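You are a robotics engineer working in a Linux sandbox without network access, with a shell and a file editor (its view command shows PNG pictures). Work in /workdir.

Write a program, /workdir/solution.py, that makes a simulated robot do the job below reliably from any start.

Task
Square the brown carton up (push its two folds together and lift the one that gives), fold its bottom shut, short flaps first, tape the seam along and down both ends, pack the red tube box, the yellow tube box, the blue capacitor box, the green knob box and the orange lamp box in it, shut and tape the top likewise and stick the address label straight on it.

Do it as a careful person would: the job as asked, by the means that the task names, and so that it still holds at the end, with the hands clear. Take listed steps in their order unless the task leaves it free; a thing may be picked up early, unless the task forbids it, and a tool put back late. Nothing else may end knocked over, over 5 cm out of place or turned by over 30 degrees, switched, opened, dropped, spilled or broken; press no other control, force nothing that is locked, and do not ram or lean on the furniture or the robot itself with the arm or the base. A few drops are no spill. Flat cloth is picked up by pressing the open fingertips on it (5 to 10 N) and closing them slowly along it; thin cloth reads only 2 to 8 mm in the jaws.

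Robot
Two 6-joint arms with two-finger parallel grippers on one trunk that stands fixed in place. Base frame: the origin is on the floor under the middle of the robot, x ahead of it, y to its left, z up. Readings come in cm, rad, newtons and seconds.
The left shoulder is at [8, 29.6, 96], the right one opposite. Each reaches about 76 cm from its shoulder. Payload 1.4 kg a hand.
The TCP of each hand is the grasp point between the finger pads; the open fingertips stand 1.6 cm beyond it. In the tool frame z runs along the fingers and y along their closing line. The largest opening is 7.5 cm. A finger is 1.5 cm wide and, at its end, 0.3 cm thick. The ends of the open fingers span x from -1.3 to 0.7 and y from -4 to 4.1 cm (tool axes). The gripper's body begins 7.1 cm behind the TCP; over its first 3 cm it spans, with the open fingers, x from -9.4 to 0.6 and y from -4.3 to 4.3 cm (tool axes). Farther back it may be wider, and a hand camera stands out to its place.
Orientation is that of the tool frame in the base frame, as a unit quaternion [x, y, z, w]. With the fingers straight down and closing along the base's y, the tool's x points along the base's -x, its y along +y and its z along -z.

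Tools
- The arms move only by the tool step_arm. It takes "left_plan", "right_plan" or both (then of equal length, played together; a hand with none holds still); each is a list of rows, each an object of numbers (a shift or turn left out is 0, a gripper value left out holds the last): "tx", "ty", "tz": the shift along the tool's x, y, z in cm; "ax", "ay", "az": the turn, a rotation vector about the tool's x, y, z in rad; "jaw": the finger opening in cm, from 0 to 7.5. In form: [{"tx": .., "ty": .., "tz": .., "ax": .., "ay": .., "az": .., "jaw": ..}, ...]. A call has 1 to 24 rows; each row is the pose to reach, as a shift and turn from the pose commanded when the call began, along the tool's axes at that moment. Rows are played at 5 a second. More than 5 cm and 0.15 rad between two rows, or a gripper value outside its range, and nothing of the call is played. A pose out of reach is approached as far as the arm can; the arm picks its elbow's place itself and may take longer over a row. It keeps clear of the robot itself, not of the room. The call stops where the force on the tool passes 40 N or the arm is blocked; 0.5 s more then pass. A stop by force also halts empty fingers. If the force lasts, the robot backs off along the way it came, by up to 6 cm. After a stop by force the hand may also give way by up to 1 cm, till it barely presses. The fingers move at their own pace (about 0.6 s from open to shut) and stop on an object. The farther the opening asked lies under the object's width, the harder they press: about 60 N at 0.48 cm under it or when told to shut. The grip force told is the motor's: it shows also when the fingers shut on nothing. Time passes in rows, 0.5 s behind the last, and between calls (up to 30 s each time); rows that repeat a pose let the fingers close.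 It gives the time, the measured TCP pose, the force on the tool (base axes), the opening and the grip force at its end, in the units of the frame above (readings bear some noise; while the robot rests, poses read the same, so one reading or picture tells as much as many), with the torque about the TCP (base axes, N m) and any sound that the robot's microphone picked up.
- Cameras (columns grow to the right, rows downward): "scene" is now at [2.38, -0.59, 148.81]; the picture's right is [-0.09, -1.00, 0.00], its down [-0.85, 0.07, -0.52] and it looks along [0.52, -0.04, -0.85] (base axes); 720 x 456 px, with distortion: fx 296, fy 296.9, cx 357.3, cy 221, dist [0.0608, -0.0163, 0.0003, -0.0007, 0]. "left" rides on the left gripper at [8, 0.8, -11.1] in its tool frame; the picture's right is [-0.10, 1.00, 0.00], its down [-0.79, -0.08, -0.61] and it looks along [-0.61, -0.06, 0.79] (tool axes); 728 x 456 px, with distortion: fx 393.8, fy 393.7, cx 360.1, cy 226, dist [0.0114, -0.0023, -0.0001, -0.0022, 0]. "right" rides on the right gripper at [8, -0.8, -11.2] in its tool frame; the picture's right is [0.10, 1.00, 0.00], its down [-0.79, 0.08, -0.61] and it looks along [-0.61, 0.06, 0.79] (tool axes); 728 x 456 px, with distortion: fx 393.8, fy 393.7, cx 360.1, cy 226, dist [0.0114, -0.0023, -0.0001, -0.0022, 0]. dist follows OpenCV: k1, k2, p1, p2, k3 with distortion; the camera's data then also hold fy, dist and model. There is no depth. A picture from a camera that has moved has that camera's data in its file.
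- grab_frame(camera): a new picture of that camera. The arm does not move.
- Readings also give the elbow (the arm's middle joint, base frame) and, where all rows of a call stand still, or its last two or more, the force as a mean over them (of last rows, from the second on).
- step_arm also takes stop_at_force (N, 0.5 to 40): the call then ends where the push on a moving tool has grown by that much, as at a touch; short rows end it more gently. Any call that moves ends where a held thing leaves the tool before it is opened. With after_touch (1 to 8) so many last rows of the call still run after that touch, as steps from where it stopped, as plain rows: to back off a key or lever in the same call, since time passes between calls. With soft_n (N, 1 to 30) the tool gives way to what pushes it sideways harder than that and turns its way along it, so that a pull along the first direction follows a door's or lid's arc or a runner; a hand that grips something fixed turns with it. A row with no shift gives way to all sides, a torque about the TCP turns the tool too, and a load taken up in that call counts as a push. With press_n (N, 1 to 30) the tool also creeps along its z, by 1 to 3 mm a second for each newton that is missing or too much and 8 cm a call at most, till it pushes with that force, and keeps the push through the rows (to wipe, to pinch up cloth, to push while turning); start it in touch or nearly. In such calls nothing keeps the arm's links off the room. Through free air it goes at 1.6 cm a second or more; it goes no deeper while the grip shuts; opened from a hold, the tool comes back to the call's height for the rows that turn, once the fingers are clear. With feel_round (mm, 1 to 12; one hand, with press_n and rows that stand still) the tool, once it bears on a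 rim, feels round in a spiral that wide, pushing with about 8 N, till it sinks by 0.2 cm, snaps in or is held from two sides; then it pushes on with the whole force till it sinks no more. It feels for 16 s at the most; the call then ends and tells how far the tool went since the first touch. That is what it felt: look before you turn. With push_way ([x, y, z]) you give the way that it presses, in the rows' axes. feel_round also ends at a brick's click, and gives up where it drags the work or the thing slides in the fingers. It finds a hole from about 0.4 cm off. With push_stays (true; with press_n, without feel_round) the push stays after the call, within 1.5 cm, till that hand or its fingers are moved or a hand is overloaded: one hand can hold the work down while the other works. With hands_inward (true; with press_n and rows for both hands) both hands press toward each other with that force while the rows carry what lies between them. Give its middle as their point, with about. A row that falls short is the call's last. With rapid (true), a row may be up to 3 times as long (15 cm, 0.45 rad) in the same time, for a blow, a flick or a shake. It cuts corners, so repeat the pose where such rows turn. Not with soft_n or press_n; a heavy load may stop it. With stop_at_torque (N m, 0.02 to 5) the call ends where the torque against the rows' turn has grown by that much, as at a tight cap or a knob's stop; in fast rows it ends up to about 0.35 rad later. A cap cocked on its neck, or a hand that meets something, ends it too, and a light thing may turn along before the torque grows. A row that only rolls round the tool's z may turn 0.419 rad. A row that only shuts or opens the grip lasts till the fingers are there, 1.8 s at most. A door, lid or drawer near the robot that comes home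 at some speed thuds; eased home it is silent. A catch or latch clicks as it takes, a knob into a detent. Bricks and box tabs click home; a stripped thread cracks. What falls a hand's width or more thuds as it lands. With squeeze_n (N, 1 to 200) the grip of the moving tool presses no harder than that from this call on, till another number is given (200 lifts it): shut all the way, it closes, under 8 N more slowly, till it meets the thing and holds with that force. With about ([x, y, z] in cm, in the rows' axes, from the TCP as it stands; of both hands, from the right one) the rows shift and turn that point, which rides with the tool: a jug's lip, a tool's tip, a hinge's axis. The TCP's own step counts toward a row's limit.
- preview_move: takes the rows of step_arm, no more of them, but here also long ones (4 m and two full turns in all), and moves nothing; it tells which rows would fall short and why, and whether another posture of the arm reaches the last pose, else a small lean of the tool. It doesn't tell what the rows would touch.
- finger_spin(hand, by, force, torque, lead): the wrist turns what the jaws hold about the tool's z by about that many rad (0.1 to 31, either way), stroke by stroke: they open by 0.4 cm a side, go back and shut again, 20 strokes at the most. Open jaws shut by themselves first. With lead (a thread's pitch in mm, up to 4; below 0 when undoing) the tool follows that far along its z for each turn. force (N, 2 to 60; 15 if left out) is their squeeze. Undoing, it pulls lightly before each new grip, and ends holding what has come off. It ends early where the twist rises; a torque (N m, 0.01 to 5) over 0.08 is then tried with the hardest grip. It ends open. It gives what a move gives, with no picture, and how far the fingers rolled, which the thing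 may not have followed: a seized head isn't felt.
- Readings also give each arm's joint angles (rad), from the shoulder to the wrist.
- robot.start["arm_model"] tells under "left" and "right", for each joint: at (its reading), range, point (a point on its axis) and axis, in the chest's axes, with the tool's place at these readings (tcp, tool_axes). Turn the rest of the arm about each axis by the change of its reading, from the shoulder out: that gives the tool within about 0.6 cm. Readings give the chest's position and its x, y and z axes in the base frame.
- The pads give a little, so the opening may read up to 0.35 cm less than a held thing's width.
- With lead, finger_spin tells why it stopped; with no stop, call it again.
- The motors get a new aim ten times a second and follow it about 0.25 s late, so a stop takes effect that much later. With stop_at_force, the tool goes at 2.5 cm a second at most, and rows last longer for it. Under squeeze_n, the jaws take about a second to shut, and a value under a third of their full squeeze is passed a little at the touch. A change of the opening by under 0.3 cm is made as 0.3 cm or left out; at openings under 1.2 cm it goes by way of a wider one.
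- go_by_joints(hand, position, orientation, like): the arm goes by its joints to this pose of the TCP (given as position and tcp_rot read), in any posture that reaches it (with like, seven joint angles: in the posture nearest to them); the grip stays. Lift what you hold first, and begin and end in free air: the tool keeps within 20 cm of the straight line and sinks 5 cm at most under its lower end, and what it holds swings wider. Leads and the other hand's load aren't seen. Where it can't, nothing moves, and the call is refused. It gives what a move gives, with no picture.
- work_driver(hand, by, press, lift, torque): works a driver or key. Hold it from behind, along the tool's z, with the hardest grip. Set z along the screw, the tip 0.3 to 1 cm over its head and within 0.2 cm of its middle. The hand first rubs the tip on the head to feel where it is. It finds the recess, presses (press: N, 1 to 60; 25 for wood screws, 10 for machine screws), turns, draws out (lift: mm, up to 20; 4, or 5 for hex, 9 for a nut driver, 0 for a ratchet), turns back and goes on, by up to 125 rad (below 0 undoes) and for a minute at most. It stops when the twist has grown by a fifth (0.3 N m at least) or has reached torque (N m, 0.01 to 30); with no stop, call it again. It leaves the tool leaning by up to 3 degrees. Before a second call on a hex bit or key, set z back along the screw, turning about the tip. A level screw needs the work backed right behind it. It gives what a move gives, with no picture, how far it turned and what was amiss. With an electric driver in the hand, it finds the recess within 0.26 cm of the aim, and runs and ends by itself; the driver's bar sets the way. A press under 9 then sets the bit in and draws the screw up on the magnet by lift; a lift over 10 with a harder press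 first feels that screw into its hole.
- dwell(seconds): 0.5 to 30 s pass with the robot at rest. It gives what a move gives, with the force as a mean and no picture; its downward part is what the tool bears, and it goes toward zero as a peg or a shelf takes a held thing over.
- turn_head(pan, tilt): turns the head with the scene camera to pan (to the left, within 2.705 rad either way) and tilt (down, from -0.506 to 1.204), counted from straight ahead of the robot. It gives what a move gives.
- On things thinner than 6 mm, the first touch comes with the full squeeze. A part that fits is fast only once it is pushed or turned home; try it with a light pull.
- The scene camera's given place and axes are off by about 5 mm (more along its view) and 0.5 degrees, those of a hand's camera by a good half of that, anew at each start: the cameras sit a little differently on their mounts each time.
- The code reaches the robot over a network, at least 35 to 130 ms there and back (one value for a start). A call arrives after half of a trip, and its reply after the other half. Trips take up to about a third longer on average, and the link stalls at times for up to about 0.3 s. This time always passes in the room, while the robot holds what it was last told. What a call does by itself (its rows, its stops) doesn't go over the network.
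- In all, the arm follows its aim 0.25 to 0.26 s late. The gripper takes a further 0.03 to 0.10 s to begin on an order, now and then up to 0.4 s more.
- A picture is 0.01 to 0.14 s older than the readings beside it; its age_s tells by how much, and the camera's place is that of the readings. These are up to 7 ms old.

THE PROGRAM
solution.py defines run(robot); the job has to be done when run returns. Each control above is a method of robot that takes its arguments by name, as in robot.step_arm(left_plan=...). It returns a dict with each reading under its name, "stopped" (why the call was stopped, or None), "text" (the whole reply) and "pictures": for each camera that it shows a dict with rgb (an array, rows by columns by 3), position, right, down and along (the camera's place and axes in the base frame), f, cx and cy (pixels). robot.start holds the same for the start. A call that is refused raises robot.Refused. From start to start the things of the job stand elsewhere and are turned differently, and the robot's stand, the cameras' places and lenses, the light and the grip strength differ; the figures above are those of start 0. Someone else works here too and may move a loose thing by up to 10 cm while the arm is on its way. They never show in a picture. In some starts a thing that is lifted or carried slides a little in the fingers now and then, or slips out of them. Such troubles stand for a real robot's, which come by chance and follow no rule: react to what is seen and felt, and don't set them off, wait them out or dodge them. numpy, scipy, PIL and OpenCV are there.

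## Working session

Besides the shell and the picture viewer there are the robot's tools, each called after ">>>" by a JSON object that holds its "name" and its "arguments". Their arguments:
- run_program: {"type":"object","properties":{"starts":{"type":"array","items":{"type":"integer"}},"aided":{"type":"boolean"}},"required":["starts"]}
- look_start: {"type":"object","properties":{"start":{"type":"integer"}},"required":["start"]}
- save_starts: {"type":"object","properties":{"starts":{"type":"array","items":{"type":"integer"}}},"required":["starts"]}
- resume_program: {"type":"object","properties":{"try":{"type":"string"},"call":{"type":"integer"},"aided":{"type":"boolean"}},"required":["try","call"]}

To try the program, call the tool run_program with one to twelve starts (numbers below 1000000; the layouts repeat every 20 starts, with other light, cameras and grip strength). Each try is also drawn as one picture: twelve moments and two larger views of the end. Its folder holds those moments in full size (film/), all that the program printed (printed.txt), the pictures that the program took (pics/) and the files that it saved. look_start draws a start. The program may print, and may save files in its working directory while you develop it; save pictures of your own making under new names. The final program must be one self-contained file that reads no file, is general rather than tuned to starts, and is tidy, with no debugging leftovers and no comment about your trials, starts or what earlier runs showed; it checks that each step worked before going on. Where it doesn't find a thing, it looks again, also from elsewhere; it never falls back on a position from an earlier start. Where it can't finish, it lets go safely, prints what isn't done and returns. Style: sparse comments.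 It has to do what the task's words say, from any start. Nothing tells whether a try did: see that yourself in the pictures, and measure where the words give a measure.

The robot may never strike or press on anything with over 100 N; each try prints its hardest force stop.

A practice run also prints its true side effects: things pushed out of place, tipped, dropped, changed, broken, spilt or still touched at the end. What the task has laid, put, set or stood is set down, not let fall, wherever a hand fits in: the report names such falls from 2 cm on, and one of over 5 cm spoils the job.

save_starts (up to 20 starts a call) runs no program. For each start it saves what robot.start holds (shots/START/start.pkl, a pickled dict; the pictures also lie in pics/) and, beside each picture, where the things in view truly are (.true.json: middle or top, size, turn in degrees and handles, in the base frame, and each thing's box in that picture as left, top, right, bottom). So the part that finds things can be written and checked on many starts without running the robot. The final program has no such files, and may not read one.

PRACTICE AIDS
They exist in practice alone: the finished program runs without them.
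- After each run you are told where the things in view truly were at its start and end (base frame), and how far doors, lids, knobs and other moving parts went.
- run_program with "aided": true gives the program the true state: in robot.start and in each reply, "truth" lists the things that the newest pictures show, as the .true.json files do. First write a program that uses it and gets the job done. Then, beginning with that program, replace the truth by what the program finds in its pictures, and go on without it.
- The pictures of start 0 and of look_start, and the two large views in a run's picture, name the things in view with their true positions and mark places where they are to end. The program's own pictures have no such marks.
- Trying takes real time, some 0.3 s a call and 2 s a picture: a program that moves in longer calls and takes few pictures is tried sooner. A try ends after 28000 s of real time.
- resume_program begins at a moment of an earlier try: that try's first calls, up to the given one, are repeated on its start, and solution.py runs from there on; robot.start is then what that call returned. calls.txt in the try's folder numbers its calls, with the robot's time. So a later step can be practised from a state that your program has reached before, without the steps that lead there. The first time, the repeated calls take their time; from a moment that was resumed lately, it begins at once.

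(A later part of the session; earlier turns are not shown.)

```bash
cd /workdir && sed -n 520,1014p src/d_job.py; cat src/e_run.py
```

```text
        for shift, arm in product(shifts, sorted(self.arms, key=lambda a: a.sign * P[1])):
            # Leaning fingertips hold well only along their closing line.
            angle = np.degrees(np.arctan2(shift[1], shift[0]))
            grips = [rz(angle + skew + 90 * side) @ rx(side * lean) @ DOWN
                     for skew in (0, -15, 15) for lean in (25, 35, 45, 55, -25) for side in (1, -1)]
            grips += [arm.hand(swing, lean) for lean in (0, -10, 10) for swing in (0, 30, -30, 60, -60)]
            G = self.best(arm, grips, lambda G: poses(shift, G), [name, 'table'])
            if self.rate(arm, poses(shift, G), [name, 'table']) > 0:
                break
        else:
            raise Failed(f'the {name} box is out of reach')
        self.rest()
        body.travel(arm, standoff(way(shift, G)[0]))
        if not self.sight.spot(name, [self.sight.shoot(arm)], 3):
            raise Failed(f'the {name} box is not where it seemed to be')
        self.note(name)
        self.stroke({arm: way(shift, G)}, 5)
        self.search(name)

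    def pick(self, arm, name, tilts):
        """Takes a box by its sides with the fingers leaning along it."""
        body, size = self.body, BOXES[name]
        opening = min(size[1] + 2.2, 7.5)
        body.jaws({arm: opening})
        grip = self.reach_for(arm, name, self.box_grips(name, tilts), opening)
        body.jaws({arm: 0}, squeeze_n=14)
        if not size[2] - 0.7 < arm.width < size[1] + 0.5:
            body.jaws({arm: opening})
            raise Failed(f'the fingers missed the {name} box')
        P, R = inverse(grip)
        arm.held = np.array([[*(P + R[:, 0] * x), 3] for x in np.linspace(-1, 1, 3) * (size[0] / 2 - 1.5)])
        arm.cargo = name, compose((0 * Z, rz(0 if grip[1][0, 0] < 0 else 180)), grip)
        del self.room[name]
        P, R = arm.target
        ways = [[(P + aside * k + up * Z, R) for k, up in ((0.4, 1), (1, 2), (1, 4), (1, 7))]
                for aside in [0 * X] + [2.5 * rz(a) @ X for a in range(0, 360, 45)]]
        body.track([{arm: (pose, None)} for pose in self.best(arm, ways, lambda way: way[1:], ['table']) for _ in range(2)])

    def release(self, arm, by):
        if arm.width < EMPTY:
            raise Failed(f'the {arm.cargo[0]} box slipped out')
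        self.body.jaws({arm: min(arm.width + by, 7.5)})
        self.drop_cargo(arm)

    def on_table(self, solid):
        (x, y, _), R, half = solid
        (near, left, right), (dx, dy, _) = self.edges, np.abs(R) @ half
        return x - dx > near + 1 and right + 1 < y - dy and y + dy < left - 0.5

    def free_spot(self, arm, name, grip, zones):
        """A place for a box well out of the way, with room for the fingers beside it and beside its neighbours."""
        half, corridor = BOXES[name] / 2, self.corridor()
        others = zones + [(P, R, h + vec(0.7, 2.7, 0) * (k in BOXES) + 2 * (k == 'gun'))
                          for k, (P, R, h) in self.room.items() if k not in ('table', 'platform')]
        spots = []
        for x in np.arange(22, 64, 1.5):
            for y in -arm.sign * np.arange(12, 58, 1.5):
                for spot in (block(x, y, yaw, *half[:2], 2 * half[2]) for yaw in (0, 90, 45, 135)):
                    if self.on_table(spot) and all(apart(spot, other) > 0.5 for other in others):
                        spots.append((min(apart(spot, corridor), 1) + 0.03 * abs(y) - 0.02 * x, *spot[:2]))
        spots.sort(key=lambda s: -s[0])
        arm.width, width = min(arm.width + 2.2, 7.5), arm.width
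        most, best = -np.inf, None
        for merit, P, R in spots:
            for pose in ((P, R @ rz(flip)) for flip in (0, 180) if merit > most):
                rating = self.rate(arm, approach(compose(pose, grip)) + [raised(compose(pose, grip), 8)], ['table'])
                if rating > 0.2 and (worth := merit + 2 * min(rating, self.packable(arm, name, pose), 0.8) - 1.6) > most:
                    most, best = worth, pose
        arm.width = width
        if not best:
            raise Failed(f'no place to put the {name} box aside')
        return best

    def set_down(self, arm, zones):
        body, (name, grip) = self.body, arm.cargo
        self.catch_up(self.sight.shoot())
        pose = self.free_spot(arm, name, grip, zones)
        body.travel(arm, raised(compose(pose, grip), 7))
        body.move(arm, raised(compose(pose, grip), 2), speed=1.2)
        body.settle(arm)
        body.move(arm, compose(pose, grip), speed=0.5)
        self.release(arm, 2)
        body.shift(arm, 8 * Z)
        self.note(name, pose)
        self.intrusions[name] = min(apart(self.room[name], self.corridor()) - 1, 0)

    def put_aside(self, name, zones):
        for _ in range(3):
            arm = self.arm_for(name, ALL_TILTS)
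            if self.room_to_grip(arm, name, self.poses[name], ALL_TILTS) > -0.2:
                break
            self.draw_out(name)
        self.pick(arm, name, ALL_TILTS)
        self.set_down(arm, zones)

    def stage(self):
        """Where the carton is turned."""
        return block(self.bench[0], self.bench[1] + 1, 0, 16.5, 17)

    def corridor(self):
        """Where the hands come low when they roll the carton over."""
        return block(self.bench[0] + 3, self.bench[1] + 2, 0, 8.5, 37.5)

    def make_room(self, more=()):
        zones = [self.stage(), *more]
        for name in sorted(self.unpacked, key=lambda n: -abs(self.poses[n][0][1])):
            box = self.room[name]
            if min(apart(box, zone) for zone in zones) < -0.3 or apart(box, self.corridor()) < self.intrusions.get(name, 0):
                self.attempt(self.put_aside, name, zones)
        self.rest()

    def fetch_far_boxes(self):
        """Fetches the boxes that the upright carton would cut off."""
        for name in self.unpacked:
            if name not in self.intrusions and max(self.packable(arm, name, self.poses[name]) for arm in self.arms) < 0:
                self.attempt(self.put_aside, name, [self.stage(), block(self.carton.x, self.carton.y - 31, 0, 7, 9)])
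        self.rest()

    def berth(self, name, ys):
        """Where in the carton a box lies flat, on the floor or well upon another; gives its x, y and level."""
        def level(x, y):
            return max([(top, abs(y - at) > half - 1) for other, (lane, at, half, top) in self.berths.items()
                        if other != name and lane == x and abs(y - at) < half + BOXES[name][0] / 2 + 0.6], default=(0, False))
        x, y = min(product(LANES, ys), key=lambda spot: level(*spot)[0] + 2 * level(*spot)[1])
        return x, y, level(x, y)[0]

    def pack_box(self, name):
        if max(self.packable(arm, name, self.poses[name]) for arm in self.arms) < -0.3:
            self.put_aside(name, [self.stage()])
        body, c, arm, size = self.body, self.carton, self.arm_for(name, PACKING_TILTS), BOXES[name]
        self.pick(arm, name, PACKING_TILTS)
        (along, _, up), G = arm.cargo[1]
        middle = 1 + 0.165 * np.degrees(np.arcsin(G[0, 2])) - along
        x, y, level = self.berth(name, [arm.sign * min(middle + d, 11.1 - size[0] / 2) for d in (0, 0.8, -0.8)])
        self.berths[name] = x, y, size[0] / 2, level + size[2 if arm.width > size[1] - 0.6 else 1]
        R = rz(c.yaw + arm.sign * 90)
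        P = placed(c.base, vec(x, y + arm.sign * along, FLOOR + level + size[2] / 2 + up))
        above, inside = (vec(P[0], P[1], 100), ry(-20) @ R @ ry(-25) @ DOWN), (vec(P[0], P[1], 90), R @ G)
        body.travel(arm, above)
        try:
            body.move(arm, inside, speed=1.2)
            body.settle(arm)
            body.move(arm, (P + 2 * Z, R @ G), speed=1.2)
            body.move(arm, (P, R @ G), speed=0.5)
            self.release(arm, 1)
        finally:
            body.move(arm, inside, above, speed=1.5)

    def lies_inside(self, name):
        """Looks into the carton from either end."""
        c = self.carton
        for arm in self.arms:
            self.rest(self.right if arm is self.left else self.left)
            looks = [(placed(c.base, vec(0, -5 * arm.sign, 25)), ry(-lean) @ arm.hand(90, tilt))
                     for tilt in (10, 15, 20) for lean in (20, 30)]
            self.body.travel(arm, self.best(arm, looks, lambda pose: [pose]))
            if self.sight.in_carton(name, self.sight.shoot(arm), c):
                return True
        return False

    def pack(self):
        for name in BOXES:
            if not any(self.tried(self.pack_box, name) or name in self.berths and self.lies_inside(name) for _ in range(4)):
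                raise Failed(f'the {name} box is not in the carton')
            self.unpacked.remove(name)
        self.look()

    # ---- flaps

    def bend_short_flaps(self):
        """Creases both short flaps inward, far enough that they stay low."""
        self.bring(*self.bench, 0, 3, 6)
        body, c = self.body, self.carton
        piles = [max([top for _, y, _, top in self.berths.values() if arm.sign * y < 1], default=0) for arm in self.arms]
        angles = [130 if not pile else 125 if pile < 5.5 else 102 for pile in piles]

        def hand(arm, a, out):
            s, k = np.sin(np.radians(a)), np.cos(np.radians(a))
            return c.at(vec(0, -arm.sign * (LONG - 0.1 - 6.5 * s + (0.4 + out) * k), 6.5 * k + (0.4 + out) * s - 0.35),
                        ry(-5) @ rx(arm.sign * np.interp(a, [0, 90], [60, 35])) @ rz(arm.sign * 90) @ DOWN)

        def hands(a, out=0):
            return {arm: (hand(arm, min(a, most), out), None) for arm, most in zip(self.arms, angles)}
        for arm, (pose, _) in hands(0, 4).items():
            body.travel(arm, pose, jaw=0)
        body.track([hands(a) for a in steps(-25, max(angles), 25)])
        body.wait(12)
        body.track([hands(a) for a in steps(max(angles), 65, 8)] + [hands(65, out) for out in steps(0, 7, 4)])
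        self.place(replace(c, flaps=2))
        if self.shows(self.look(), c):
            self.place(replace(self.carton, flaps=4))
            raise Failed('the short flaps still stand')

    def ramp(self, side, angle, up=0, y=5.8, force=0):
        """The left hand's belly on the edge of the near (+1) or far (-1) long flap, which it folds by bearing down."""
        arm = self.left
        R = (arm.hand(np.interp(angle, [52, 90], [85, 97]), np.interp(angle, [10, 50, 90], [42, 58, 72]), -90) if side > 0
             else arm.hand(90, 70, np.interp(angle, [20, 60], [62, 72])))
        edge = R @ vec(-7.8, -2.1 * np.sign(R[2, 1]), -7.1)
        a = np.radians(angle)
        slope = min(np.arctan2(edge[2], side * edge[0]), np.pi / 2 - a)
        point = vec(side * (FLAP * np.sin(a) - SHORT - 3.2 * np.cos(slope)), y, FLAP * np.cos(a) + 0.2 + up - 3.2 * np.sin(slope))
        way = vec(side * np.sin(slope) * np.interp(angle, [20, 50], [1, 0.3]), 0, -np.cos(slope))
        return self.carton.push(point, R, force * 4.4 / np.sin(slope + max(a, 0.175)) * way)

    def fold(self, side, *angles):
        """Folds a long flap through these angles, bearing down harder where it lags."""
        body, arm = self.body, self.left

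        def lag():
            P, R = arm.target
            return arm.tip[2] - P[2] - TIP * R[2, 2]
        for first, last in zip(angles, angles[1:]):
            body.track([{arm: self.ramp(side, a, force=min(1.3, 0.3 + a / 14))} for a in steps(first, last, (last - first) // 4)])
            for force in (1.7, 2.1, 2.5):
                if lag() > 0.7:
                    body.track([{arm: self.ramp(side, last, force=force)}] * 3)
        if lag() > 1.6:
            raise Failed('a long flap does not fold')

    def shut(self):
        """Folds the long flaps over the short ones and leaves the left hand on the seam."""
        self.bring(*self.aslant, 2.5, 5)
        body, c, left, right = self.body, self.carton, self.left, self.right
        R = ry(-5) @ rx(42) @ rz(-90) @ DOWN
        body.travel(left, self.ramp(-1, 0, 4, y=16)[0], jaw=0)
        body.travel(right, c.at(vec(-2.5, -6, 10), R), jaw=0)
        body.move(right, c.at(vec(-3, 6.5, 7), R))
        body.track([{right: c.push(vec(-3, 6.5, z), R, -np.interp(z, [-0.8, 3], [3.5, 0]) * Z)} for z in steps(7, -0.8, 10)])
        body.move(left, self.ramp(-1, 0, 3)[0], self.ramp(-1, 0, 0.3)[0], speed=1.2)
        self.fold(-1, 0, 32, 52)
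        body.move(right, c.at(vec(-3.5, 6.5, 2.5), R), c.at(vec(-3.5, -15, 4), ry(-8) @ R))
        self.fold(-1, 52, 90)
        R = right.hand(70, 50)
        body.move(right, c.at(vec(3, -6, 4), R))
        body.track([{right: c.push(vec(3, -6, z), R, -np.interp(z, [0.4, 2], [10, 0]) * Z)} for z in steps(4, 0.4, 7)])
        if abs(right.tip[2] - c.frame[0][2] - 0.3) > 1.5:
            raise Failed('the far flap is not under the finger')
        body.move(left, self.ramp(-1, 90, 3)[0], self.ramp(-1, 90, 5, y=16)[0])
        body.travel(left, self.best(left, [self.ramp(1, 0, 3, y)[0] for y in (16, 13, 10, 7)], lambda pose: [pose], ['carton']))
        body.move(left, self.ramp(1, 0, 3)[0], self.ramp(1, 0, 0.3)[0], speed=1.2)
        self.fold(1, 0, 32, 52, 90)
        self.hold()
        body.shift(right, vec(0, -5, 6), speed=1.2)
        self.place(replace(c, flaps=0))
        if left.tip[2] > c.frame[0][2] + 1.8:
            raise Failed('the long flaps do not shut')
        self.look()

    def hold(self, force=13):
        """Bears down on the seam, but no harder than leaves the motors' aim clear of the platform."""
        arm, clearance = self.left, self.body.gauge(self.left, set(self.room) - {'platform'})
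        while force > 8 and clearance(arm.goal + arm.yielding(arm.goal, -force * Z, FLANK)) < -0.8:
            force -= 1
        self.body.press({arm: -force * Z}, at=FLANK)
        arm.busy = True

    def hold_again(self):
        self.body.travel(self.left, self.ramp(1, 90, 6, y=12)[0], jaw=0)
        self.body.move(self.left, self.ramp(1, 90, 2)[0], self.ramp(1, 90)[0], speed=1.2)
        self.hold()

    def let_go(self):
        self.left.busy = False
        self.body.press({self.left: 0 * Z}, 3, at=FLANK)
        self.body.shift(self.left, rz(self.carton.yaw) @ vec(0, 3, 4))

    # ---- tape

    def take_gun(self, grip):
        """Takes the gun with this grip; if it has fallen where that is out of reach, lays it ready again first."""
        if self.gun_spot and self.right.solve(*compose(self.poses['gun'], grip))[1] < 0:
            self.lift_gun(TURNING_GRIP, TAPING_GRIP)
            self.lay_gun(self.gun_spot)
        self.lift_gun(grip)

    def lift_gun(self, *grips):
        body, arm = self.body, self.right
        body.jaws({arm: 4.6})
        grip = self.reach_for(arm, 'gun', grips, 4.6)
        self.gun_home = self.gun_home or self.poses['gun']
        body.jaws({arm: 0}, squeeze_n=200)
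        if not EMPTY < arm.width < 2.7:
            body.jaws({arm: 4.6})
            raise Failed('the fingers missed the tape gun')
        del self.room['gun'], self.room['roller']
        self.hold_gun(grip)
        body.shift(arm, 8 * Z, speed=1.2)

    @property
    def grip(self):
        return self.right.cargo[1]

    def hold_gun(self, grip):
        P, R = inverse(grip)
        self.right.cargo = 'gun', grip
        self.right.weight = 4 * Z, P + R @ GUN_WEIGHT
        self.right.held = np.c_[P + GUN_BALLS[:, :3] @ R.T, GUN_BALLS[:, 3]]

    def check_gun(self):
        if self.right.width < EMPTY:
            raise Failed('the tape gun slipped out')

    def lay_gun(self, gun):
        body, arm = self.body, self.right
        body.travel(arm, raised(compose(gun, self.grip), 8))
        self.check_gun()
        pose = compose(gun, self.grip)
        body.move(arm, raised(pose, 1.5), speed=1.2)
        body.settle(arm)
        body.move(arm, pose, speed=0.5)
        self.drop_cargo(arm)
        self.note('gun', gun)
        body.move(arm, pose)
        body.jaws({arm: 4.6})
        body.shift(arm, 8 * Z)

    def park_gun(self):
        """Lays the gun beside the bench, turned so that the hand can take it for taping."""
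        x, y = self.bench
        others = [self.corridor(), block(x + 2.5, y - 35, 0, 5.5, 7), *(self.room[k] for k in ('card', *self.unpacked))]
        spots = [(vec(a, b, TABLE + THINGS['gun'][1]), rz(yaw)) for a in range(46, 62)
                 for b in np.arange(self.edges[2] + 6.5, -36) for yaw in (55, 65, 75)]

        def merit(spot):
            balls = [(P, np.eye(3), vec(r, r, r) * 0.9) for P, r in zip(placed(spot, GUN_BALLS[:, :3]), GUN_BALLS[:, 3])]
            hands = [compose(spot, grip) for grip in (TURNING_GRIP, TAPING_GRIP)]
            reach = min(self.right.solve(*pose)[1] for hand in hands for pose in (*approach(hand), raised(hand, 8)))
            return (min(2, *(apart(ball, other) for ball in balls for other in others)) + 15 * min(reach, 0.15)
                    + 0.3 * min(spot[0][1] - self.edges[2], 8.5)
                    - 0.03 * np.linalg.norm(spot[0][:2] - (52, -43)) - 0.01 * abs(heading(spot[1]) - 65))
        self.gun_spot = max(spots, key=merit)
        self.take_gun(TURNING_GRIP)
        self.lay_gun(self.gun_spot)

    def return_gun(self):
        self.take_gun(TURNING_GRIP)
        self.lay_gun(self.gun_home)
        if np.linalg.norm(self.search('gun')[0] - self.gun_home[0]) > 2.5:
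            raise Failed('the tape gun is not back in its place')

    def gun_at(self, y, z, tilt, ahead=0, up=0):
        """The right hand's pose and force with the roller at (y, z) in the seam's plane."""
        R = rx(-tilt) @ np.column_stack([-Z, -Y, -X])
        gun = compose(self.carton.frame, (vec(np.interp(y, [-10, 0], [-0.35, -0.7]), y, z + 0.2) - R @ ROLLER, R))
        return compose(gun, self.grip), rz(self.carton.yaw) @ vec(0, ahead, up)

    def roll(self, *legs):
        """Moves the roller on to each (y, z, tilt, push ahead, push up) in so many rows; gives what was heard."""
        points = [self.roller]
        for *point, rows in legs:
            points += steps(points[-1], point, rows)
        self.body.heard, self.roller = '', points[-1]
        self.body.track([{self.right: self.gun_at(*p)} for p in points[1:]], at=placed(inverse(self.grip), ROLLER))
        return self.body.heard

    def strip(self, force):
        """Tape from halfway up the right end, over the edge and past the middle of the seam, which the left hand holds."""
        body, arm, wall, top = self.body, self.right, -LONG - 1.2, -force - 1.5
        if not self.left.busy:
            self.hold_again()
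        self.take_gun(TAPING_GRIP)
        body.travel(arm, self.gun_at(wall - 5, -4, 0)[0])
        self.check_gun()
        self.hold_gun(self.sight.gun_grip(arm, self.grip))
        self.hold(18)
        self.roller = wall - 1.5, -4.8, 5, 0, 0
        body.move(arm, self.gun_at(*self.roller)[0], speed=1)
        body.settle(arm)
        if 'rip' not in self.roll((wall, -4.8, 5, 0, 0, 4), (wall, -4.8, 5, force, 0, 7), (wall, -1.5, 5, force - 1, 1, 8)):
            raise Failed('the tape does not take on the end')
        # The tape bridges the edge only if the roller comes down again within about 3 cm of it.
        heard = self.roll((wall, -1, 5, 1, 0, 5), (wall, 2.3, 5, 0, 0, 5), (-10.3, 2.2, 10, 0, 0, 5),
                          (-10.3, 1.2, 10, 0, -2, 3), (-10.3, 1.2, 10, 0, top, 5))
        if placed(compose(arm.pose(), inverse(self.grip)), ROLLER)[2] < self.carton.frame[0][2]:
            raise Failed('the roller did not get over the edge')
        heard += self.roll((-8.8, 1.2, 12, 1.5, top, 3), (0, 1.2, 15, 1.5, top, 14))
        if 'snap' in heard or 'rip' not in heard:
            raise Failed('the tape does not take on the seam')
        self.let_go()
        self.rest(self.left)
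        self.roll((3.5, 1.2, 15, 1.5, top, 6), (3.5, 1.2, 15, 0, 0, 5), (3.5, 4, 10, 0, 0, 3), (-10, 12, 0, 0, 0, 8))
        self.lay_gun(self.gun_spot)

    def taped(self):
        """Whether tape shows down the right end and along the right half of the seam."""
        arm, middle = self.right, placed(self.carton.end, -2.5 * Y)
        turns = [arm.hand(90 + self.carton.yaw / 2 - swing, lean) for swing in (0, 20) for lean in (35, 45)]
        self.body.travel(arm, self.best(arm, [(middle - 12 * R[:, 2], R) for R in turns], lambda pose: [pose]))
        close, wide = self.sight.shoot(arm), self.look()
        return close.taped(self.carton.end, range(-4, 0)).all() and wide.taped(self.carton.seam, range(-11, 1)).all()

    def tape_half(self):
        for force in (8.3, 8.7, 9, 9.5, 9.5):
            self.tried(self.strip, force)
            if not self.left.busy and self.taped():
                return
        raise Failed('the tape does not hold')

    def seal(self):
        """Shuts the flaps and tapes the seam from both ends."""
        self.attempt(self.bend_short_flaps)
        self.attempt(self.shut)
        self.tape_half()
        self.turn_round(self.aslant[2])
        self.attempt(self.bring, *self.aslant, 2.5, 5)
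        self.tape_half()

    # ---- label

    def label_at(self, angle, up=0, back=0):
        """The left hand's pose when the label's free end is at its place and it slopes by this angle."""
        a = np.radians(angle)
        return self.carton.at(vec(LABEL_PLACE, 9.4 * np.cos(a) - 5.7 + back, 9.4 * np.sin(a) + up), rz(-90) @ LABEL_GRIP[1])

    def label_approach(self):
        label = self.poses['label']
        P, R = compose(label, LABEL_GRIP)
        return [standoff((P, R)), (P - 4 * label[1][:, 0], R), (P, R)]

    def clear_feeder(self):
        """Slides the carton along its seam till the left hand fits between it and the label."""
        def merit(carton):
            self.room['carton'] = replace(carton, y=carton.y + 1.5).block
            return self.rate(self.left, self.label_approach(), BULK['label']) + 0.03 * carton.y
        c = self.carton
        goal = max((replace(c, x=x, y=y) for x, y, _ in placed(c.base, cuboid([0], range(0, -18, -2), [0]))), key=merit)
        self.place(c)
        self.bring(goal.x, goal.y, goal.yaw, 1.9, 6)

    def peel_label(self):
        self.look()
        body, arm, label = self.body, self.left, self.search('label')
        self.clear_feeder()
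        away, before, grip = self.label_approach()
        body.travel(arm, away, jaw=3.5)
        body.move(arm, before, speed=1.5)
        body.settle(arm)
        body.move(arm, grip, speed=0.8)
        body.jaws({arm: 0}, squeeze_n=200)
        if arm.width > 0.4:
            body.jaws({arm: 3.5})
            body.move(arm, before, speed=1)
            raise Failed('the fingers took the feeder with the label')
        for by, speed in (((0, 0, 2), 0.4), ((-1, 0, 3), 0.5), ((-3, 0, 4), 0.7), ((-6, 0, 4), 1)):
            body.shift(arm, label[1] @ by, speed=speed)
        del self.room['label']
        arm.held = np.array([[0, -1, 6, 4], [0, -2, 9, 4]])
        body.travel(arm, self.label_at(37, 5))
        arm.held = arm.held[:0]
        if self.sight.shoot().agreement(THINGS['label'][0], label) > 0.3:
            self.note('label')
            raise Failed('the label is still on its feeder')

    def stick_label(self):
        body, left, right, held = self.body, self.left, self.right, self.label_at
        self.attempt(self.peel_label)
        c, x = self.carton, LABEL_PLACE
        body.move(left, held(37, 1), speed=1)
        body.settle(left)
        body.move(left, *(held(angle) for angle in (37, 30, 20, 10, 5)), speed=0.45)
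        G = right.hand(70, 30)
        body.travel(right, c.at(vec(x, -4.3, 4), G), jaw=0)
        body.move(right, c.at(vec(x, -4.3, 0.3), G), speed=0.8)
        body.press({right: -8 * Z})
        body.move(left, held(5, 0.7), jaws={left: 1.5})
        body.move(left, held(5, 0.7, 4), speed=0.5)
        body.move(left, held(10, 4, 5), speed=1.5)
        H = self.flank(left, [c], -2.5)
        body.travel(left, c.at(vec(-2, LONG + 4, 1.5), H), jaw=6)
        body.move(left, c.at(vec(-2, LONG + 2, -2.5), H), c.at(vec(-2, LONG + 0.2, -2.5), H), speed=1)
        for lane in (x, x - 2.4, x + 2.4):
            body.move(right, raised(right.target, 1.5), c.at(vec(lane, -5, 1.8), G))
            body.move(right, c.at(vec(lane, -5, 0.3), G), speed=0.8)
            body.press({right: -6 * Z, left: rz(c.yaw) @ (-2 * Y)}, 3)
            body.track([{right: c.push(vec(lane, y, 0.3), G, vec(0, 2, -6))} for y in steps(-5, 5.6, 12)])
            body.press({right: 0 * Z, left: 0 * Z}, 3)
        body.shift(left, rz(c.yaw) @ (3 * Y))
        body.glide({arm: raised(arm.target, 5) for arm in self.arms})
        view = self.look()
        (_, R), score = view.fit(THINGS['label'][0], compose(self.carton.frame, (vec(x, 0, 0.2), rz(90))), 4, 30)
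        if score < 0.4 or abs(wrap(heading(R) - self.carton.yaw - 90, 180)) > 5:
            raise Failed('the label is not straight on the carton')

    def steps(self):
        return [('look over the table', self.survey),
                ('lay the tape gun ready', lambda: self.attempt(self.park_gun)),
                ('square the carton up', self.square_up),
                ('turn it bottom up', self.turn_bottom_up),
                ('shut and tape its bottom', self.seal),
                ('stand it upright', self.stand_upright),
                ('pack the boxes', self.pack),
                ('shut and tape its top', self.seal),
                ('put the tape gun back', lambda: self.attempt(self.return_gun)),
                ('stick the label on', self.stick_label)]


def run(robot):
    body = Body(robot)
    job = Job(body, Sight(body))
    todo = job.steps()
    while todo:
        try:
            todo[0][1]()
        except (Failed, robot.Refused) as trouble:
            print(f'Stopped: {trouble}. Not done: {", ".join(what for what, _ in todo)}.')
            return job.give_up()
        todo.pop(0)
    print('Done.')
```

```bash
cd /workdir && cat src/c_sight.py
```

```text
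# ---------------------------------------------------------------- things

LONG, SHORT, FLAP = 12.2, 8.6, 8.5
MIDDLE = {'flat': 74.5, 'lying': 82.7, 'inverted': 87.6, 'upright': 79.4}
FOLDS = 11.8, -28.8
BOXES = {'red': vec(10, 4, 4), 'yellow': vec(10, 4, 4), 'blue': vec(7, 4.5, 3), 'green': vec(7, 5, 3.2), 'orange': vec(6.5, 3.5, 3)}
TABLE_HALF = vec(33.2, 52.3)

# What the hand's camera sees of the held gun: the two rims of the roll and two edges of the plate behind it.
RIM = np.array([rz(angle) @ X for angle in np.linspace(120, 240, 16)])
GUN_EDGES = np.array([3.75 * RIM + 2 * Z, 5.33 * RIM + 2 * Z, np.linspace((-7.5, -0.9, -3), (-7.5, 1.1, -3), 16),
                      np.linspace((-7.4, 1.28, -3), (-6.6, 1.28, -3), 16)])
GUN_NORMALS = np.array([RIM, RIM, [X] * 16, [Y] * 16])


@dataclass(frozen=True)
class Carton:
    """x runs across and y along the seam; flaps counts those that stand up; angle is that of the flat one's corners."""
    stance: str
    x: float
    y: float
    yaw: float
    flaps: int = 0
    angle: float = 2

    @property
    def base(self):
        return vec(self.x, self.y, TABLE), rz(self.yaw)

    @property
    def middle(self):
        return vec(self.x, self.y, MIDDLE[self.stance])

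    @property
    def frame(self):
        """At the height of the upper hinges."""
        return self.middle + 5.05 * Z, rz(self.yaw)

    @property
    def seam(self):
        """The frame of the side that is being shut, which faces the robot when the carton lies."""
        return compose((self.middle, rz(self.yaw) @ ry(-90 * (self.stance == 'lying'))), (5.05 * Z, np.eye(3)))

    @property
    def end(self):
        """The frame of the right end, at its upper edge."""
        return compose(self.frame, (-LONG * Y, rx(90)))

    @property
    def shape(self):
        top = self.frame[0][2] - TABLE
        if self.stance == 'flat':
            wall = cuboid([-13.3, 13.3], vec(-1, 1) * (FOLDS[0] + self.angle / 200), [0, 0.5])
            parts = [np.vstack([wall, wall - 17 * rx(-self.angle) @ Y])]
        elif self.stance == 'lying':
            parts = [cuboid([-13.5 if self.flaps else -5.1, 13.5], [-LONG, LONG], [0, 2 * SHORT])]
        else:
            parts = [cuboid([-SHORT, SHORT], [-LONG, LONG], [0, top + FLAP * (self.flaps == 4)])]
            parts += [cuboid([x], [-LONG, LONG], [top - 1, top + FLAP]) for x in (-SHORT, SHORT) if self.flaps == 2]
        return [('brown', part) for part in parts]

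    @property
    def block(self):
        return around(self.base, np.vstack([part for _, part in self.shape]))

    def at(self, point, R):
        return compose(self.frame, tip(point, R))

    def push(self, point, R, force):
        return self.at(point, R), rz(self.yaw) @ force

    def toward(self, other, share):
        x, y, yaw = vec(self.x, self.y, self.yaw) * (1 - share) + vec(other.x, other.y, other.yaw) * share
        return replace(self, x=x, y=y, yaw=yaw)

    def near(self, other, cm, degrees):
        return np.hypot(self.x - other.x, self.y - other.y) < cm and abs(self.yaw - other.yaw) < degrees


# Tinted convex parts, height of the origin, widest turn, and the least agreement that counts as seen.
THINGS = {
    'card': ([('pale', np.array([[x, y, z] for x, z in ((0, 0), (15.4, 26.6)) for y in (-21.2, 21.2)]))], 0, 40, 0.3),
    'table': ([('pale', cuboid(*zip(-TABLE_HALF, TABLE_HALF), [0]))], 0, 8, 0.2),
    'gun': ([('tape', cylinder(0, 0, 5.25, [-2.3, 2.45])), ('red', cylinder(0, 0, 3.55, [2.45])),
             ('red', cuboid([-19, -5.8], [-3.85, -1.75], [-1.3, 1.3]))], 2.9, 180, 0.33),
    'label': ([('bright', cuboid([-5.7, 5.7], [-3.8, 3.8], [0]))], 7.5, 90, 0.45),
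    'carton': (Carton('flat', 0, 0, 0).shape, 0, 180, 0.4),
    'paper': ([('brown', cylinder(0, 0, 6.2, [0, 30]))], 0, 0, 0.15),
    **{name: ([(name, cuboid(*zip(-size / 2, size / 2)))], size[2] / 2, 90, 0.35) for name, size in BOXES.items()}}


# ---------------------------------------------------------------- sight

CALIBRATION_POSES = np.array([[0.15, -0.38, 2.71, -0.28, 1.71, -1.86], [0.73, -0.15, 1.56, 1.25, 2.34, -1.25],
                              [0.35, -0.1, 1.6, 1.35, 1.57, 0.2], [-0.38, -0.57, 2.45, 0.78, 0.35, 1.18],
                              [-0.05, 0.26, 1.39, 1.02, 0.67, 1.64], [-0.45, -0.7, 2.21, 1.26, 0.35, 1.28]])
HANGING = vec(0.2, 0.2, 1.65, 1.29, 1.57, 0.2)
TINTS = {'red': (8, 25, 0.45), 'orange': (54, 12, 0.6), 'yellow': (80, 12, 0.65), 'green': (144, 35, 0.35),
         'blue': (243, 45, 0.28), 'brown': (55, 60, 0.22), 'tape': (55, 60, 0.53)}
PLATFORM, RAIL = cuboid([-10, 17.7], [-43.5, 43.5], [82, 86.3]), cuboid([-9.4, 0.6], [-5.3, 5.3], [-6, -10])
JAW = np.vstack([cuboid([-0.9, 0.5], [0, 0.5], [1.75]), cuboid([-8.7, 0.6], [0, 2.4], [-5.5, -7])])


def soft(x):
    return np.clip(0.5 + x / 2, 0, 1)


def white_of(rgb):
    colours = cv2.blur(rgb, (5, 5)).reshape(-1, 3)
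    low, high = np.percentile(colours.min(1), [88, 96])
    return np.median(colours[(colours.min(1) >= low) & (colours.min(1) <= high)], 0)


class Camera:
    def __init__(self, name, arm=None):
        self.name, self.arm = name, arm
        self.skew, self.white = np.zeros(6), None


class View:
    """A picture, whose camera's place follows the calibration."""

    def __init__(self, picture, camera):
        self.rgb, self.camera, self.arm = picture['rgb'], camera, camera.arm
        self.lens = np.array([[picture['f'], 0, picture['cx']], [0, picture['fy'], picture['cy']], [0, 0, 1]])
        self.dist = np.array(picture['dist'], float)
        U, _, V = np.linalg.svd(np.column_stack([picture['right'], picture['down'], picture['along']]))
        self.mount, self.play = (np.array(picture['position']), U @ V), np.zeros(6)
        if self.arm:
            self.q = self.arm.q
            self.mount = compose(inverse(self.arm.chain(self.q)[:2]), self.mount)
        self.clear, self.maps = np.ones(self.rgb.shape[:2], np.uint8), {}
        self.settle()

    def settle(self):
        self.pose = compose(self.mount, (self.camera.skew[:3], turn(self.camera.skew[3:])))
        if self.arm:
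            self.pose = compose(self.arm.pose(self.q + self.play), self.pose)

    def rays(self, pixels):
        """Unit rays in the camera's own axes."""
        flat = cv2.undistortPoints(np.reshape(pixels, (-1, 1, 2)).astype(float), self.lens, self.dist)[:, 0]
        rays = np.c_[flat, np.ones(len(flat))]
        return rays / np.linalg.norm(rays, axis=1, keepdims=True)

    def pixels(self, points):
        x, y, z = np.moveaxis((points - self.pose[0]) @ self.pose[1], -1, 0)
        x, y = np.clip(x / np.maximum(z, 0.1), -5, 5), np.clip(y / np.maximum(z, 0.1), -5, 5)
        k1, k2, p1, p2, k3 = self.dist
        r = np.minimum(x * x + y * y, 2.5)
        gain = 1 + r * (k1 + r * (k2 + r * k3))
        u, v = x * gain + 2 * p1 * x * y + p2 * (r + 2 * x * x), y * gain + 2 * p2 * x * y + p1 * (r + 2 * y * y)
        return np.stack([u, v], -1) * self.lens.diagonal()[:2] + self.lens[:2, 2]

    def cover(self, corners):
        """The pixels that a convex solid covers."""
        mask = np.zeros(self.clear.shape, np.uint8)
        between = np.linspace(corners, corners[:, None], 7).reshape(-1, 3)
        ahead = between[(between - self.pose[0]) @ self.pose[1][:, 2] > 1]
        if len(ahead):
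            cv2.fillConvexPoly(mask, cv2.convexHull(self.pixels(ahead).round().astype(np.int32)), 1)
        return mask

    def without(self, *solids, within=None):
        """The same view, blind to these solids and to all outside another."""
        view = copy.copy(self)
        view.clear = self.clear * (1 if within is None else self.cover(within))
        for corners in solids:
            view.clear *= 1 - self.cover(corners)
        return view

    def map(self, tint):
        """1 where the picture has this tint, 0 where it has not."""
        if tint not in self.maps:
            rgb = cv2.GaussianBlur(self.rgb.astype(np.float32), (0, 0), 0.7)
            r, g, b = np.moveaxis(np.log((rgb + 4) / (self.camera.white + 4)), -1, 0)
            strength, hue = np.hypot(r - g, g - b), np.degrees(np.arctan2(g - b, r - g))
            if tint == 'pale':
                share = soft((0.25 - strength) / 0.1) * soft((g + 1.1) / 0.2)
            elif tint == 'bright':
                share = soft((b + 0.4) / 0.4)
            elif tint == 'warm':
                share = r - g
            elif tint == 'ochre':
                share = (r - b) / 2
            elif tint == 'lit':
                share = soft(g / 2)
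            else:
                middle, width, least = TINTS[tint]
                share = soft((strength / least - 1) / 0.4) * soft((1 - np.abs(wrap(hue - middle)) / width) / 0.3)
            self.maps[tint] = share
        return self.maps[tint]

    def sample(self, tint, pixels):
        """The tint's share at these pixels, and whether they are in sight."""
        where = np.moveaxis(pixels[..., ::-1], -1, 0)
        return map_coordinates(self.map(tint), where, order=1), map_coordinates(self.clear, where, order=0)

    def outline(self, corners, count=48):
        """Points round a convex solid's silhouette, their outward normals in the picture, and its polygon."""
        pixels = self.pixels(corners).astype(np.float32)
        ring = cv2.convexHull(pixels, returnPoints=False)[:, 0]
        ring = np.r_[ring, ring[0]]
        sides, spans = np.diff(pixels[ring], axis=0), np.diff(corners[ring], axis=0)
        way = np.r_[0, np.linalg.norm(spans, axis=1).cumsum()]
        place = np.interp((np.arange(count) + 0.5) / count * way[-1], way, np.arange(len(ring)))
        k = np.minimum(place.astype(int), len(spans) - 1)
        normals = sides[k, ::-1] * vec(1, -1) / (np.linalg.norm(sides[k], axis=1, keepdims=True) + 1e-6)
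        return corners[ring[k]] + (place - k)[:, None] * spans[k], normals, pixels[ring]

    def agreement(self, shape, pose, shifts=np.zeros((1, 3)), margin=0.5):
        """How well a shape's outlines part their tints from the rest, for each shift of the pose: 1 at best."""
        outlines, contrasts = [(tint, *self.outline(placed(pose, corners))) for tint, corners in shape], []
        for tint, points, normals, own in outlines:
            across = normals * max(1.2, margin * self.lens[0, 0] / np.linalg.norm(points.mean(0) - self.pose[0]))
            free = np.ones(len(points), bool)
            for polygon in (polygon for same, _, _, polygon in outlines if same == tint and polygon is not own):
                free &= [cv2.pointPolygonTest(polygon, pixel, False) < 0 for pixel in (self.pixels(points) + across).tolist()]
            pixels = self.pixels(points[free] + shifts[:, None])
            (inner, outer), seen = self.sample(tint, np.array([pixels - across[free], pixels + across[free]]))
            contrasts.append((inner - outer) * seen.min(0))
        return np.hstack(contrasts).mean(1)

    def fit(self, shape, pose, reach, swing, step=1.2):
        """Shifts a pose in its xy plane by up to reach and turns it by up to swing; gives the best and its agreement."""
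        radius = max(np.linalg.norm(corners[:, :2], axis=1).max() for _, corners in shape)
        while step > 0.04:
            line = np.linspace(-reach, reach, 2 * int(np.ceil(reach / step)) + 1)
            shifts = cuboid(line, line, [0]) @ pose[1].T
            turns = np.linspace(-swing, swing, 2 * int(np.ceil(np.radians(swing) * radius / step)) + 1)
            scores = np.array([self.agreement(shape, (pose[0], pose[1] @ rz(a)), shifts, 0.8 * step) for a in turns])
            k, n = np.unravel_index(scores.argmax(), scores.shape)
            pose = pose[0] + shifts[n], pose[1] @ rz(turns[k])
            reach, swing, step = 1.2 * step, min(swing, np.degrees(1.2 * step / radius)), 0.4 * step
        return pose, self.agreement(shape, pose)[0]

    def taped(self, frame, ys):
        """For places along a frame's y, whether tape shows to both sides of it."""
        points = placed(frame, cuboid([-0.9, 0.9, -4.5, 4.5], ys, [0.2])).reshape(2, 2, -1, 3)
        tape, bare = self.sample('warm', self.pixels(points))[0]
        return tape.min(0) > bare.mean(0) + 0.03

    def features(self):
        grey = cv2.cvtColor(self.rgb, cv2.COLOR_RGB2GRAY)
        keys, marks = cv2.SIFT_create(1500, contrastThreshold=0.015, enable_precise_upscale=True).detectAndCompute(grey, None)
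        return self.rays([k.pt for k in keys]), np.sqrt(marks / marks.sum(1, keepdims=True))


def match(views):
    """Rays that two views have in common: the views' numbers and the rays in each."""
    found, rows = [view.features() for view in views], []
    for i, (rays, marks) in enumerate(found):
        for j, (other_rays, other_marks) in enumerate(found[:i]):
            likeness = marks @ other_marks.T
            second, first = np.sqrt(np.maximum(2 - 2 * np.sort(likeness, 1)[:, -2:].T, 0))
            best = likeness.argmax(1)
            good = np.flatnonzero((first < 0.75 * second) & (likeness.argmax(0)[best] == np.arange(len(best))))
            rows += [np.r_[i, j, rays[k], other_rays[best[k]]] for k in good if np.linalg.norm(rays[k] - other_rays[best[k]]) > 0.03]
    rows = np.array(rows)
    return rows[:, 0].astype(int), rows[:, 1].astype(int), rows[:, 2:5], rows[:, 5:]


def adjust(views, cameras):
    """Finds the joints' offsets and the cameras' skews at which matching rays meet; gives the points where they do."""
    i, j, a, b = match(views)
    unknowns = [(view.play, np.radians([0.1, 0.1, 0.1, 0.22, 0.22, 0.22])) for view in views if view.arm]
    for camera in cameras:
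        unknowns.append((camera.skew, np.repeat([0.3, 0.006], 3) * (0.6 if camera.arm else 1)))
        if camera.arm:
            unknowns += [(camera.arm.offset, np.radians([0.3, 0.3, 0.3, 3, 3, 3])), (camera.arm.bias, np.full(3, 0.25))]

    def rays(w):
        for values, spread in unknowns:
            values[:], w = w[:len(values)] * spread, w[len(values):]
        for arm in (camera.arm for camera in cameras if camera.arm):
            arm.bias += arm.chain(HANGING)[0] - arm.chain(HANGING + arm.offset)[0]
        for view in views:
            view.settle()
        places, frames = map(np.array, zip(*(view.pose for view in views)))
        return places[i], places[j] - places[i], np.einsum('nij,nj->ni', frames[i], a), np.einsum('nij,nj->ni', frames[j], b)

    def misses(w):
        _, base, u, v = rays(w)
        m, n = np.cross(base, u), np.cross(base, v)
        return (m * v).sum(1) / np.sqrt((m * m + n * n).sum(1))
    w, pair = np.zeros(sum(len(values) for values, _ in unknowns)), i * len(views) + j
    for scale in (0.05, 0.03, 0.02, 0.01, 0.005, 0.003, 0.002, 0.0015):
        miss = misses(w)
        slopes = np.column_stack([(misses(w + 1e-3 * e) - miss) / 1e-3 for e in np.eye(len(w))])
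        for _ in range(4):
            miss = misses(w)
            weight = 1 / (1 + (miss / scale) ** 2) ** 2
            weight = weight / (1 + np.bincount(pair, weight)[pair] / 30) / min(scale, 0.005) ** 2
            w = w - np.linalg.solve(slopes.T * weight @ slopes + np.eye(len(w)), slopes.T * weight @ miss + w)
    met = np.abs(misses(w)) < 0.002
    place, base, u, v = rays(w)
    normal = np.cross(u, v)
    square = (normal * normal).sum(1)
    return (place + u * ((np.cross(base, v) * normal).sum(1) / square)[:, None])[met & (square > 0.06)]


class Sight:
    def __init__(self, body):
        self.body = body
        self.cameras = {None: Camera('scene'), **{arm: Camera(arm.side, arm) for arm in body.arms}}
        self.poses, self.shapes = {}, {name: thing[0] for name, thing in THINGS.items()}

    def shoot(self, arm=None):
        """A new view from a hand, or from the head, blind to the robot's own parts."""
        body, camera = self.body, self.cameras[arm]
        view = View(body.robot.grab_frame(camera=camera.name)['pictures'][camera.name], camera)
        if arm:
            fingers = [(JAW + Y * arm.width / 2) * vec(1, s, 1) for s in (-1, 1)]
            return view.without(PLATFORM, *(placed(arm.pose(), part) for part in (RAIL, *fingers)))
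        for other in body.arms:
            for centre, radius in zip(*other.balls(other.q)):
                depth = (centre - view.pose[0]) @ view.pose[1][:, 2]
                if depth > 5:
                    cv2.circle(view.clear, view.pixels(centre).astype(int).tolist(), int(1.2 * radius * view.lens[0, 0] / depth), 0, -1)
        return view.without(PLATFORM)

    def sweep(self):
        """Views from the head, then from the hands on all sides."""
        body = self.body
        yield self.shoot()
        for arm in (arm for arm in body.arms if not arm.busy):
            for q in CALIBRATION_POSES:
                if body.gauge(arm)(q) > 0:
                    body.travel(arm, q, jaw=0)
                    yield self.shoot(arm)
            body.travel(arm, HOME)

    def calibrate(self):
        """Learns how the joints and cameras really stand; gives the views taken for it."""
        views = list(self.sweep())
        for camera in self.cameras.values():
            camera.white = np.median([white_of(view.rgb) for view in views if view.camera is camera], 0)
        adjust(views, self.cameras.values())
        return views

    def measure(self, name, view, reach=None):
        """A thing's pose and its agreement: within reach of where it was, or else anywhere on the table."""
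        shape, level, swing, _ = THINGS[name]
        table = self.poses.get('table')
        view = view.without(*(placed(pose, corners) for other, pose in self.poses.items()
                              if other not in (name, 'table', *BOXES) for _, corners in self.shapes[other]),
                            within=table and placed(table, cuboid(*zip(-TABLE_HALF - 3, TABLE_HALF + 3), [0, 9])))
        if reach:
            pose, step = self.poses[name], 1.2
        else:
            eye, along = view.pose[0], view.pose[1][:, 2]
            ahead = eye + along * (eye[2] - TABLE) / max(-along[2], 0.6)
            pose, reach, step = (vec(*ahead[:2], TABLE + level), rz(0)), 54, 1.4 if name in BOXES else 2
        if name == 'gun':
            pose, reach, step = view.fit(shape[:2], pose, reach, 0)[0], 1.2, 1.2
        pose, score = view.fit(shape, pose, reach, swing, step)
        return view.fit(shape, pose, 4, 10, 0.5) if name == 'label' else (pose, score)

    def spot(self, name, views, reach=None):
        """Notes a thing's pose from the first view that shows it; tells whether one did."""
        for view in views:
            pose, score = self.measure(name, view, reach)
            if score > THINGS[name][3]:
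                self.poses[name] = pose
                return True
        return False

    def flat_carton(self, views):
        """Tells the carton's ends apart by the slots between its flaps."""
        poses = [self.poses['carton'], compose(self.poses['carton'], (sum(FOLDS) * Y, rz(180)))]
        lines = cuboid(np.r_[-12:-6, 7:13], np.arange(-6, -4, 0.2), [1.1]).reshape(12, -1, 3)
        light, seen = views[0].sample('lit', views[0].pixels(np.array([placed(pose, lines) for pose in poses])))
        P, R = poses[((light * seen).sum(1) / (seen.sum(1) + 1e-6)).min(1).argmin()]
        return Carton('flat', P[0], P[1], heading(R))

    def carton(self, view, guess, reach=6, swing=25):
        (P, R), score = view.fit(guess.shape, guess.base, reach, swing)
        return replace(guess, x=P[0], y=P[1], yaw=guess.yaw + wrap(heading(R) - guess.yaw)), score

    def in_carton(self, name, view, carton):
        """Whether a view from above shows a box's colour in the open carton."""
        rim, room = (placed(carton.base, cuboid([-8, 8], [-11.6, 11.6], zs)) for zs in ([19], [1, 8]))
        found = view.map(name) * view.clear * view.cover(rim) * view.cover(room) > 0.9
        if name == 'orange':  # so is card in deep shade
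            found &= view.rgb[..., 0] > 0.35 * view.camera.white[0]
        return cv2.erode(found.astype(np.uint8), np.ones((3, 3))).sum() > 300

    def gun_grip(self, arm, grip):
        """The grip as it is now: the gun can slide and pitch between the pads."""
        view, pivot = self.shoot(arm), compose(arm.pose(), (0 * Z, grip[1].T))
        rng, mean, spread = np.random.default_rng(0), np.zeros(4), np.diag([0.7, 0.3, 1, 0.1]) ** 2
        for margin in np.geomspace(0.35, 0.05, 9):
            tries = rng.multivariate_normal(mean, spread, 1500)
            sides = GUN_EDGES - grip[0] + np.multiply.outer([-margin, margin], GUN_NORMALS)
            points = np.einsum('nij,sekj->sneki', turn(tries[:, 3:] * Y), sides) + tries[:, None, None, :3]
            pixels = view.pixels(placed(pivot, points))
            light, warmth = (4 * np.diff(view.sample(tint, pixels)[0], axis=0)[0].mean(-1) for tint in ('lit', 'ochre'))
            contrast = np.c_[light[:, 0], np.hypot(light, warmth)[:, 1:]]
            best = np.argsort(np.minimum(contrast, 0.5 + 0.2 * contrast).sum(1))[-60:]
            mean, spread = tries[best].mean(0), 1.5 * np.cov(tries[best].T)
        if contrast[best].mean(0).min() < 0.1 or mean[3] < -0.1:
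            return grip
        back = turn(-mean[3] * Y)
        return grip[0] - back @ (mean[:3] * vec(1, 0, 1)), back @ grip[1]
```

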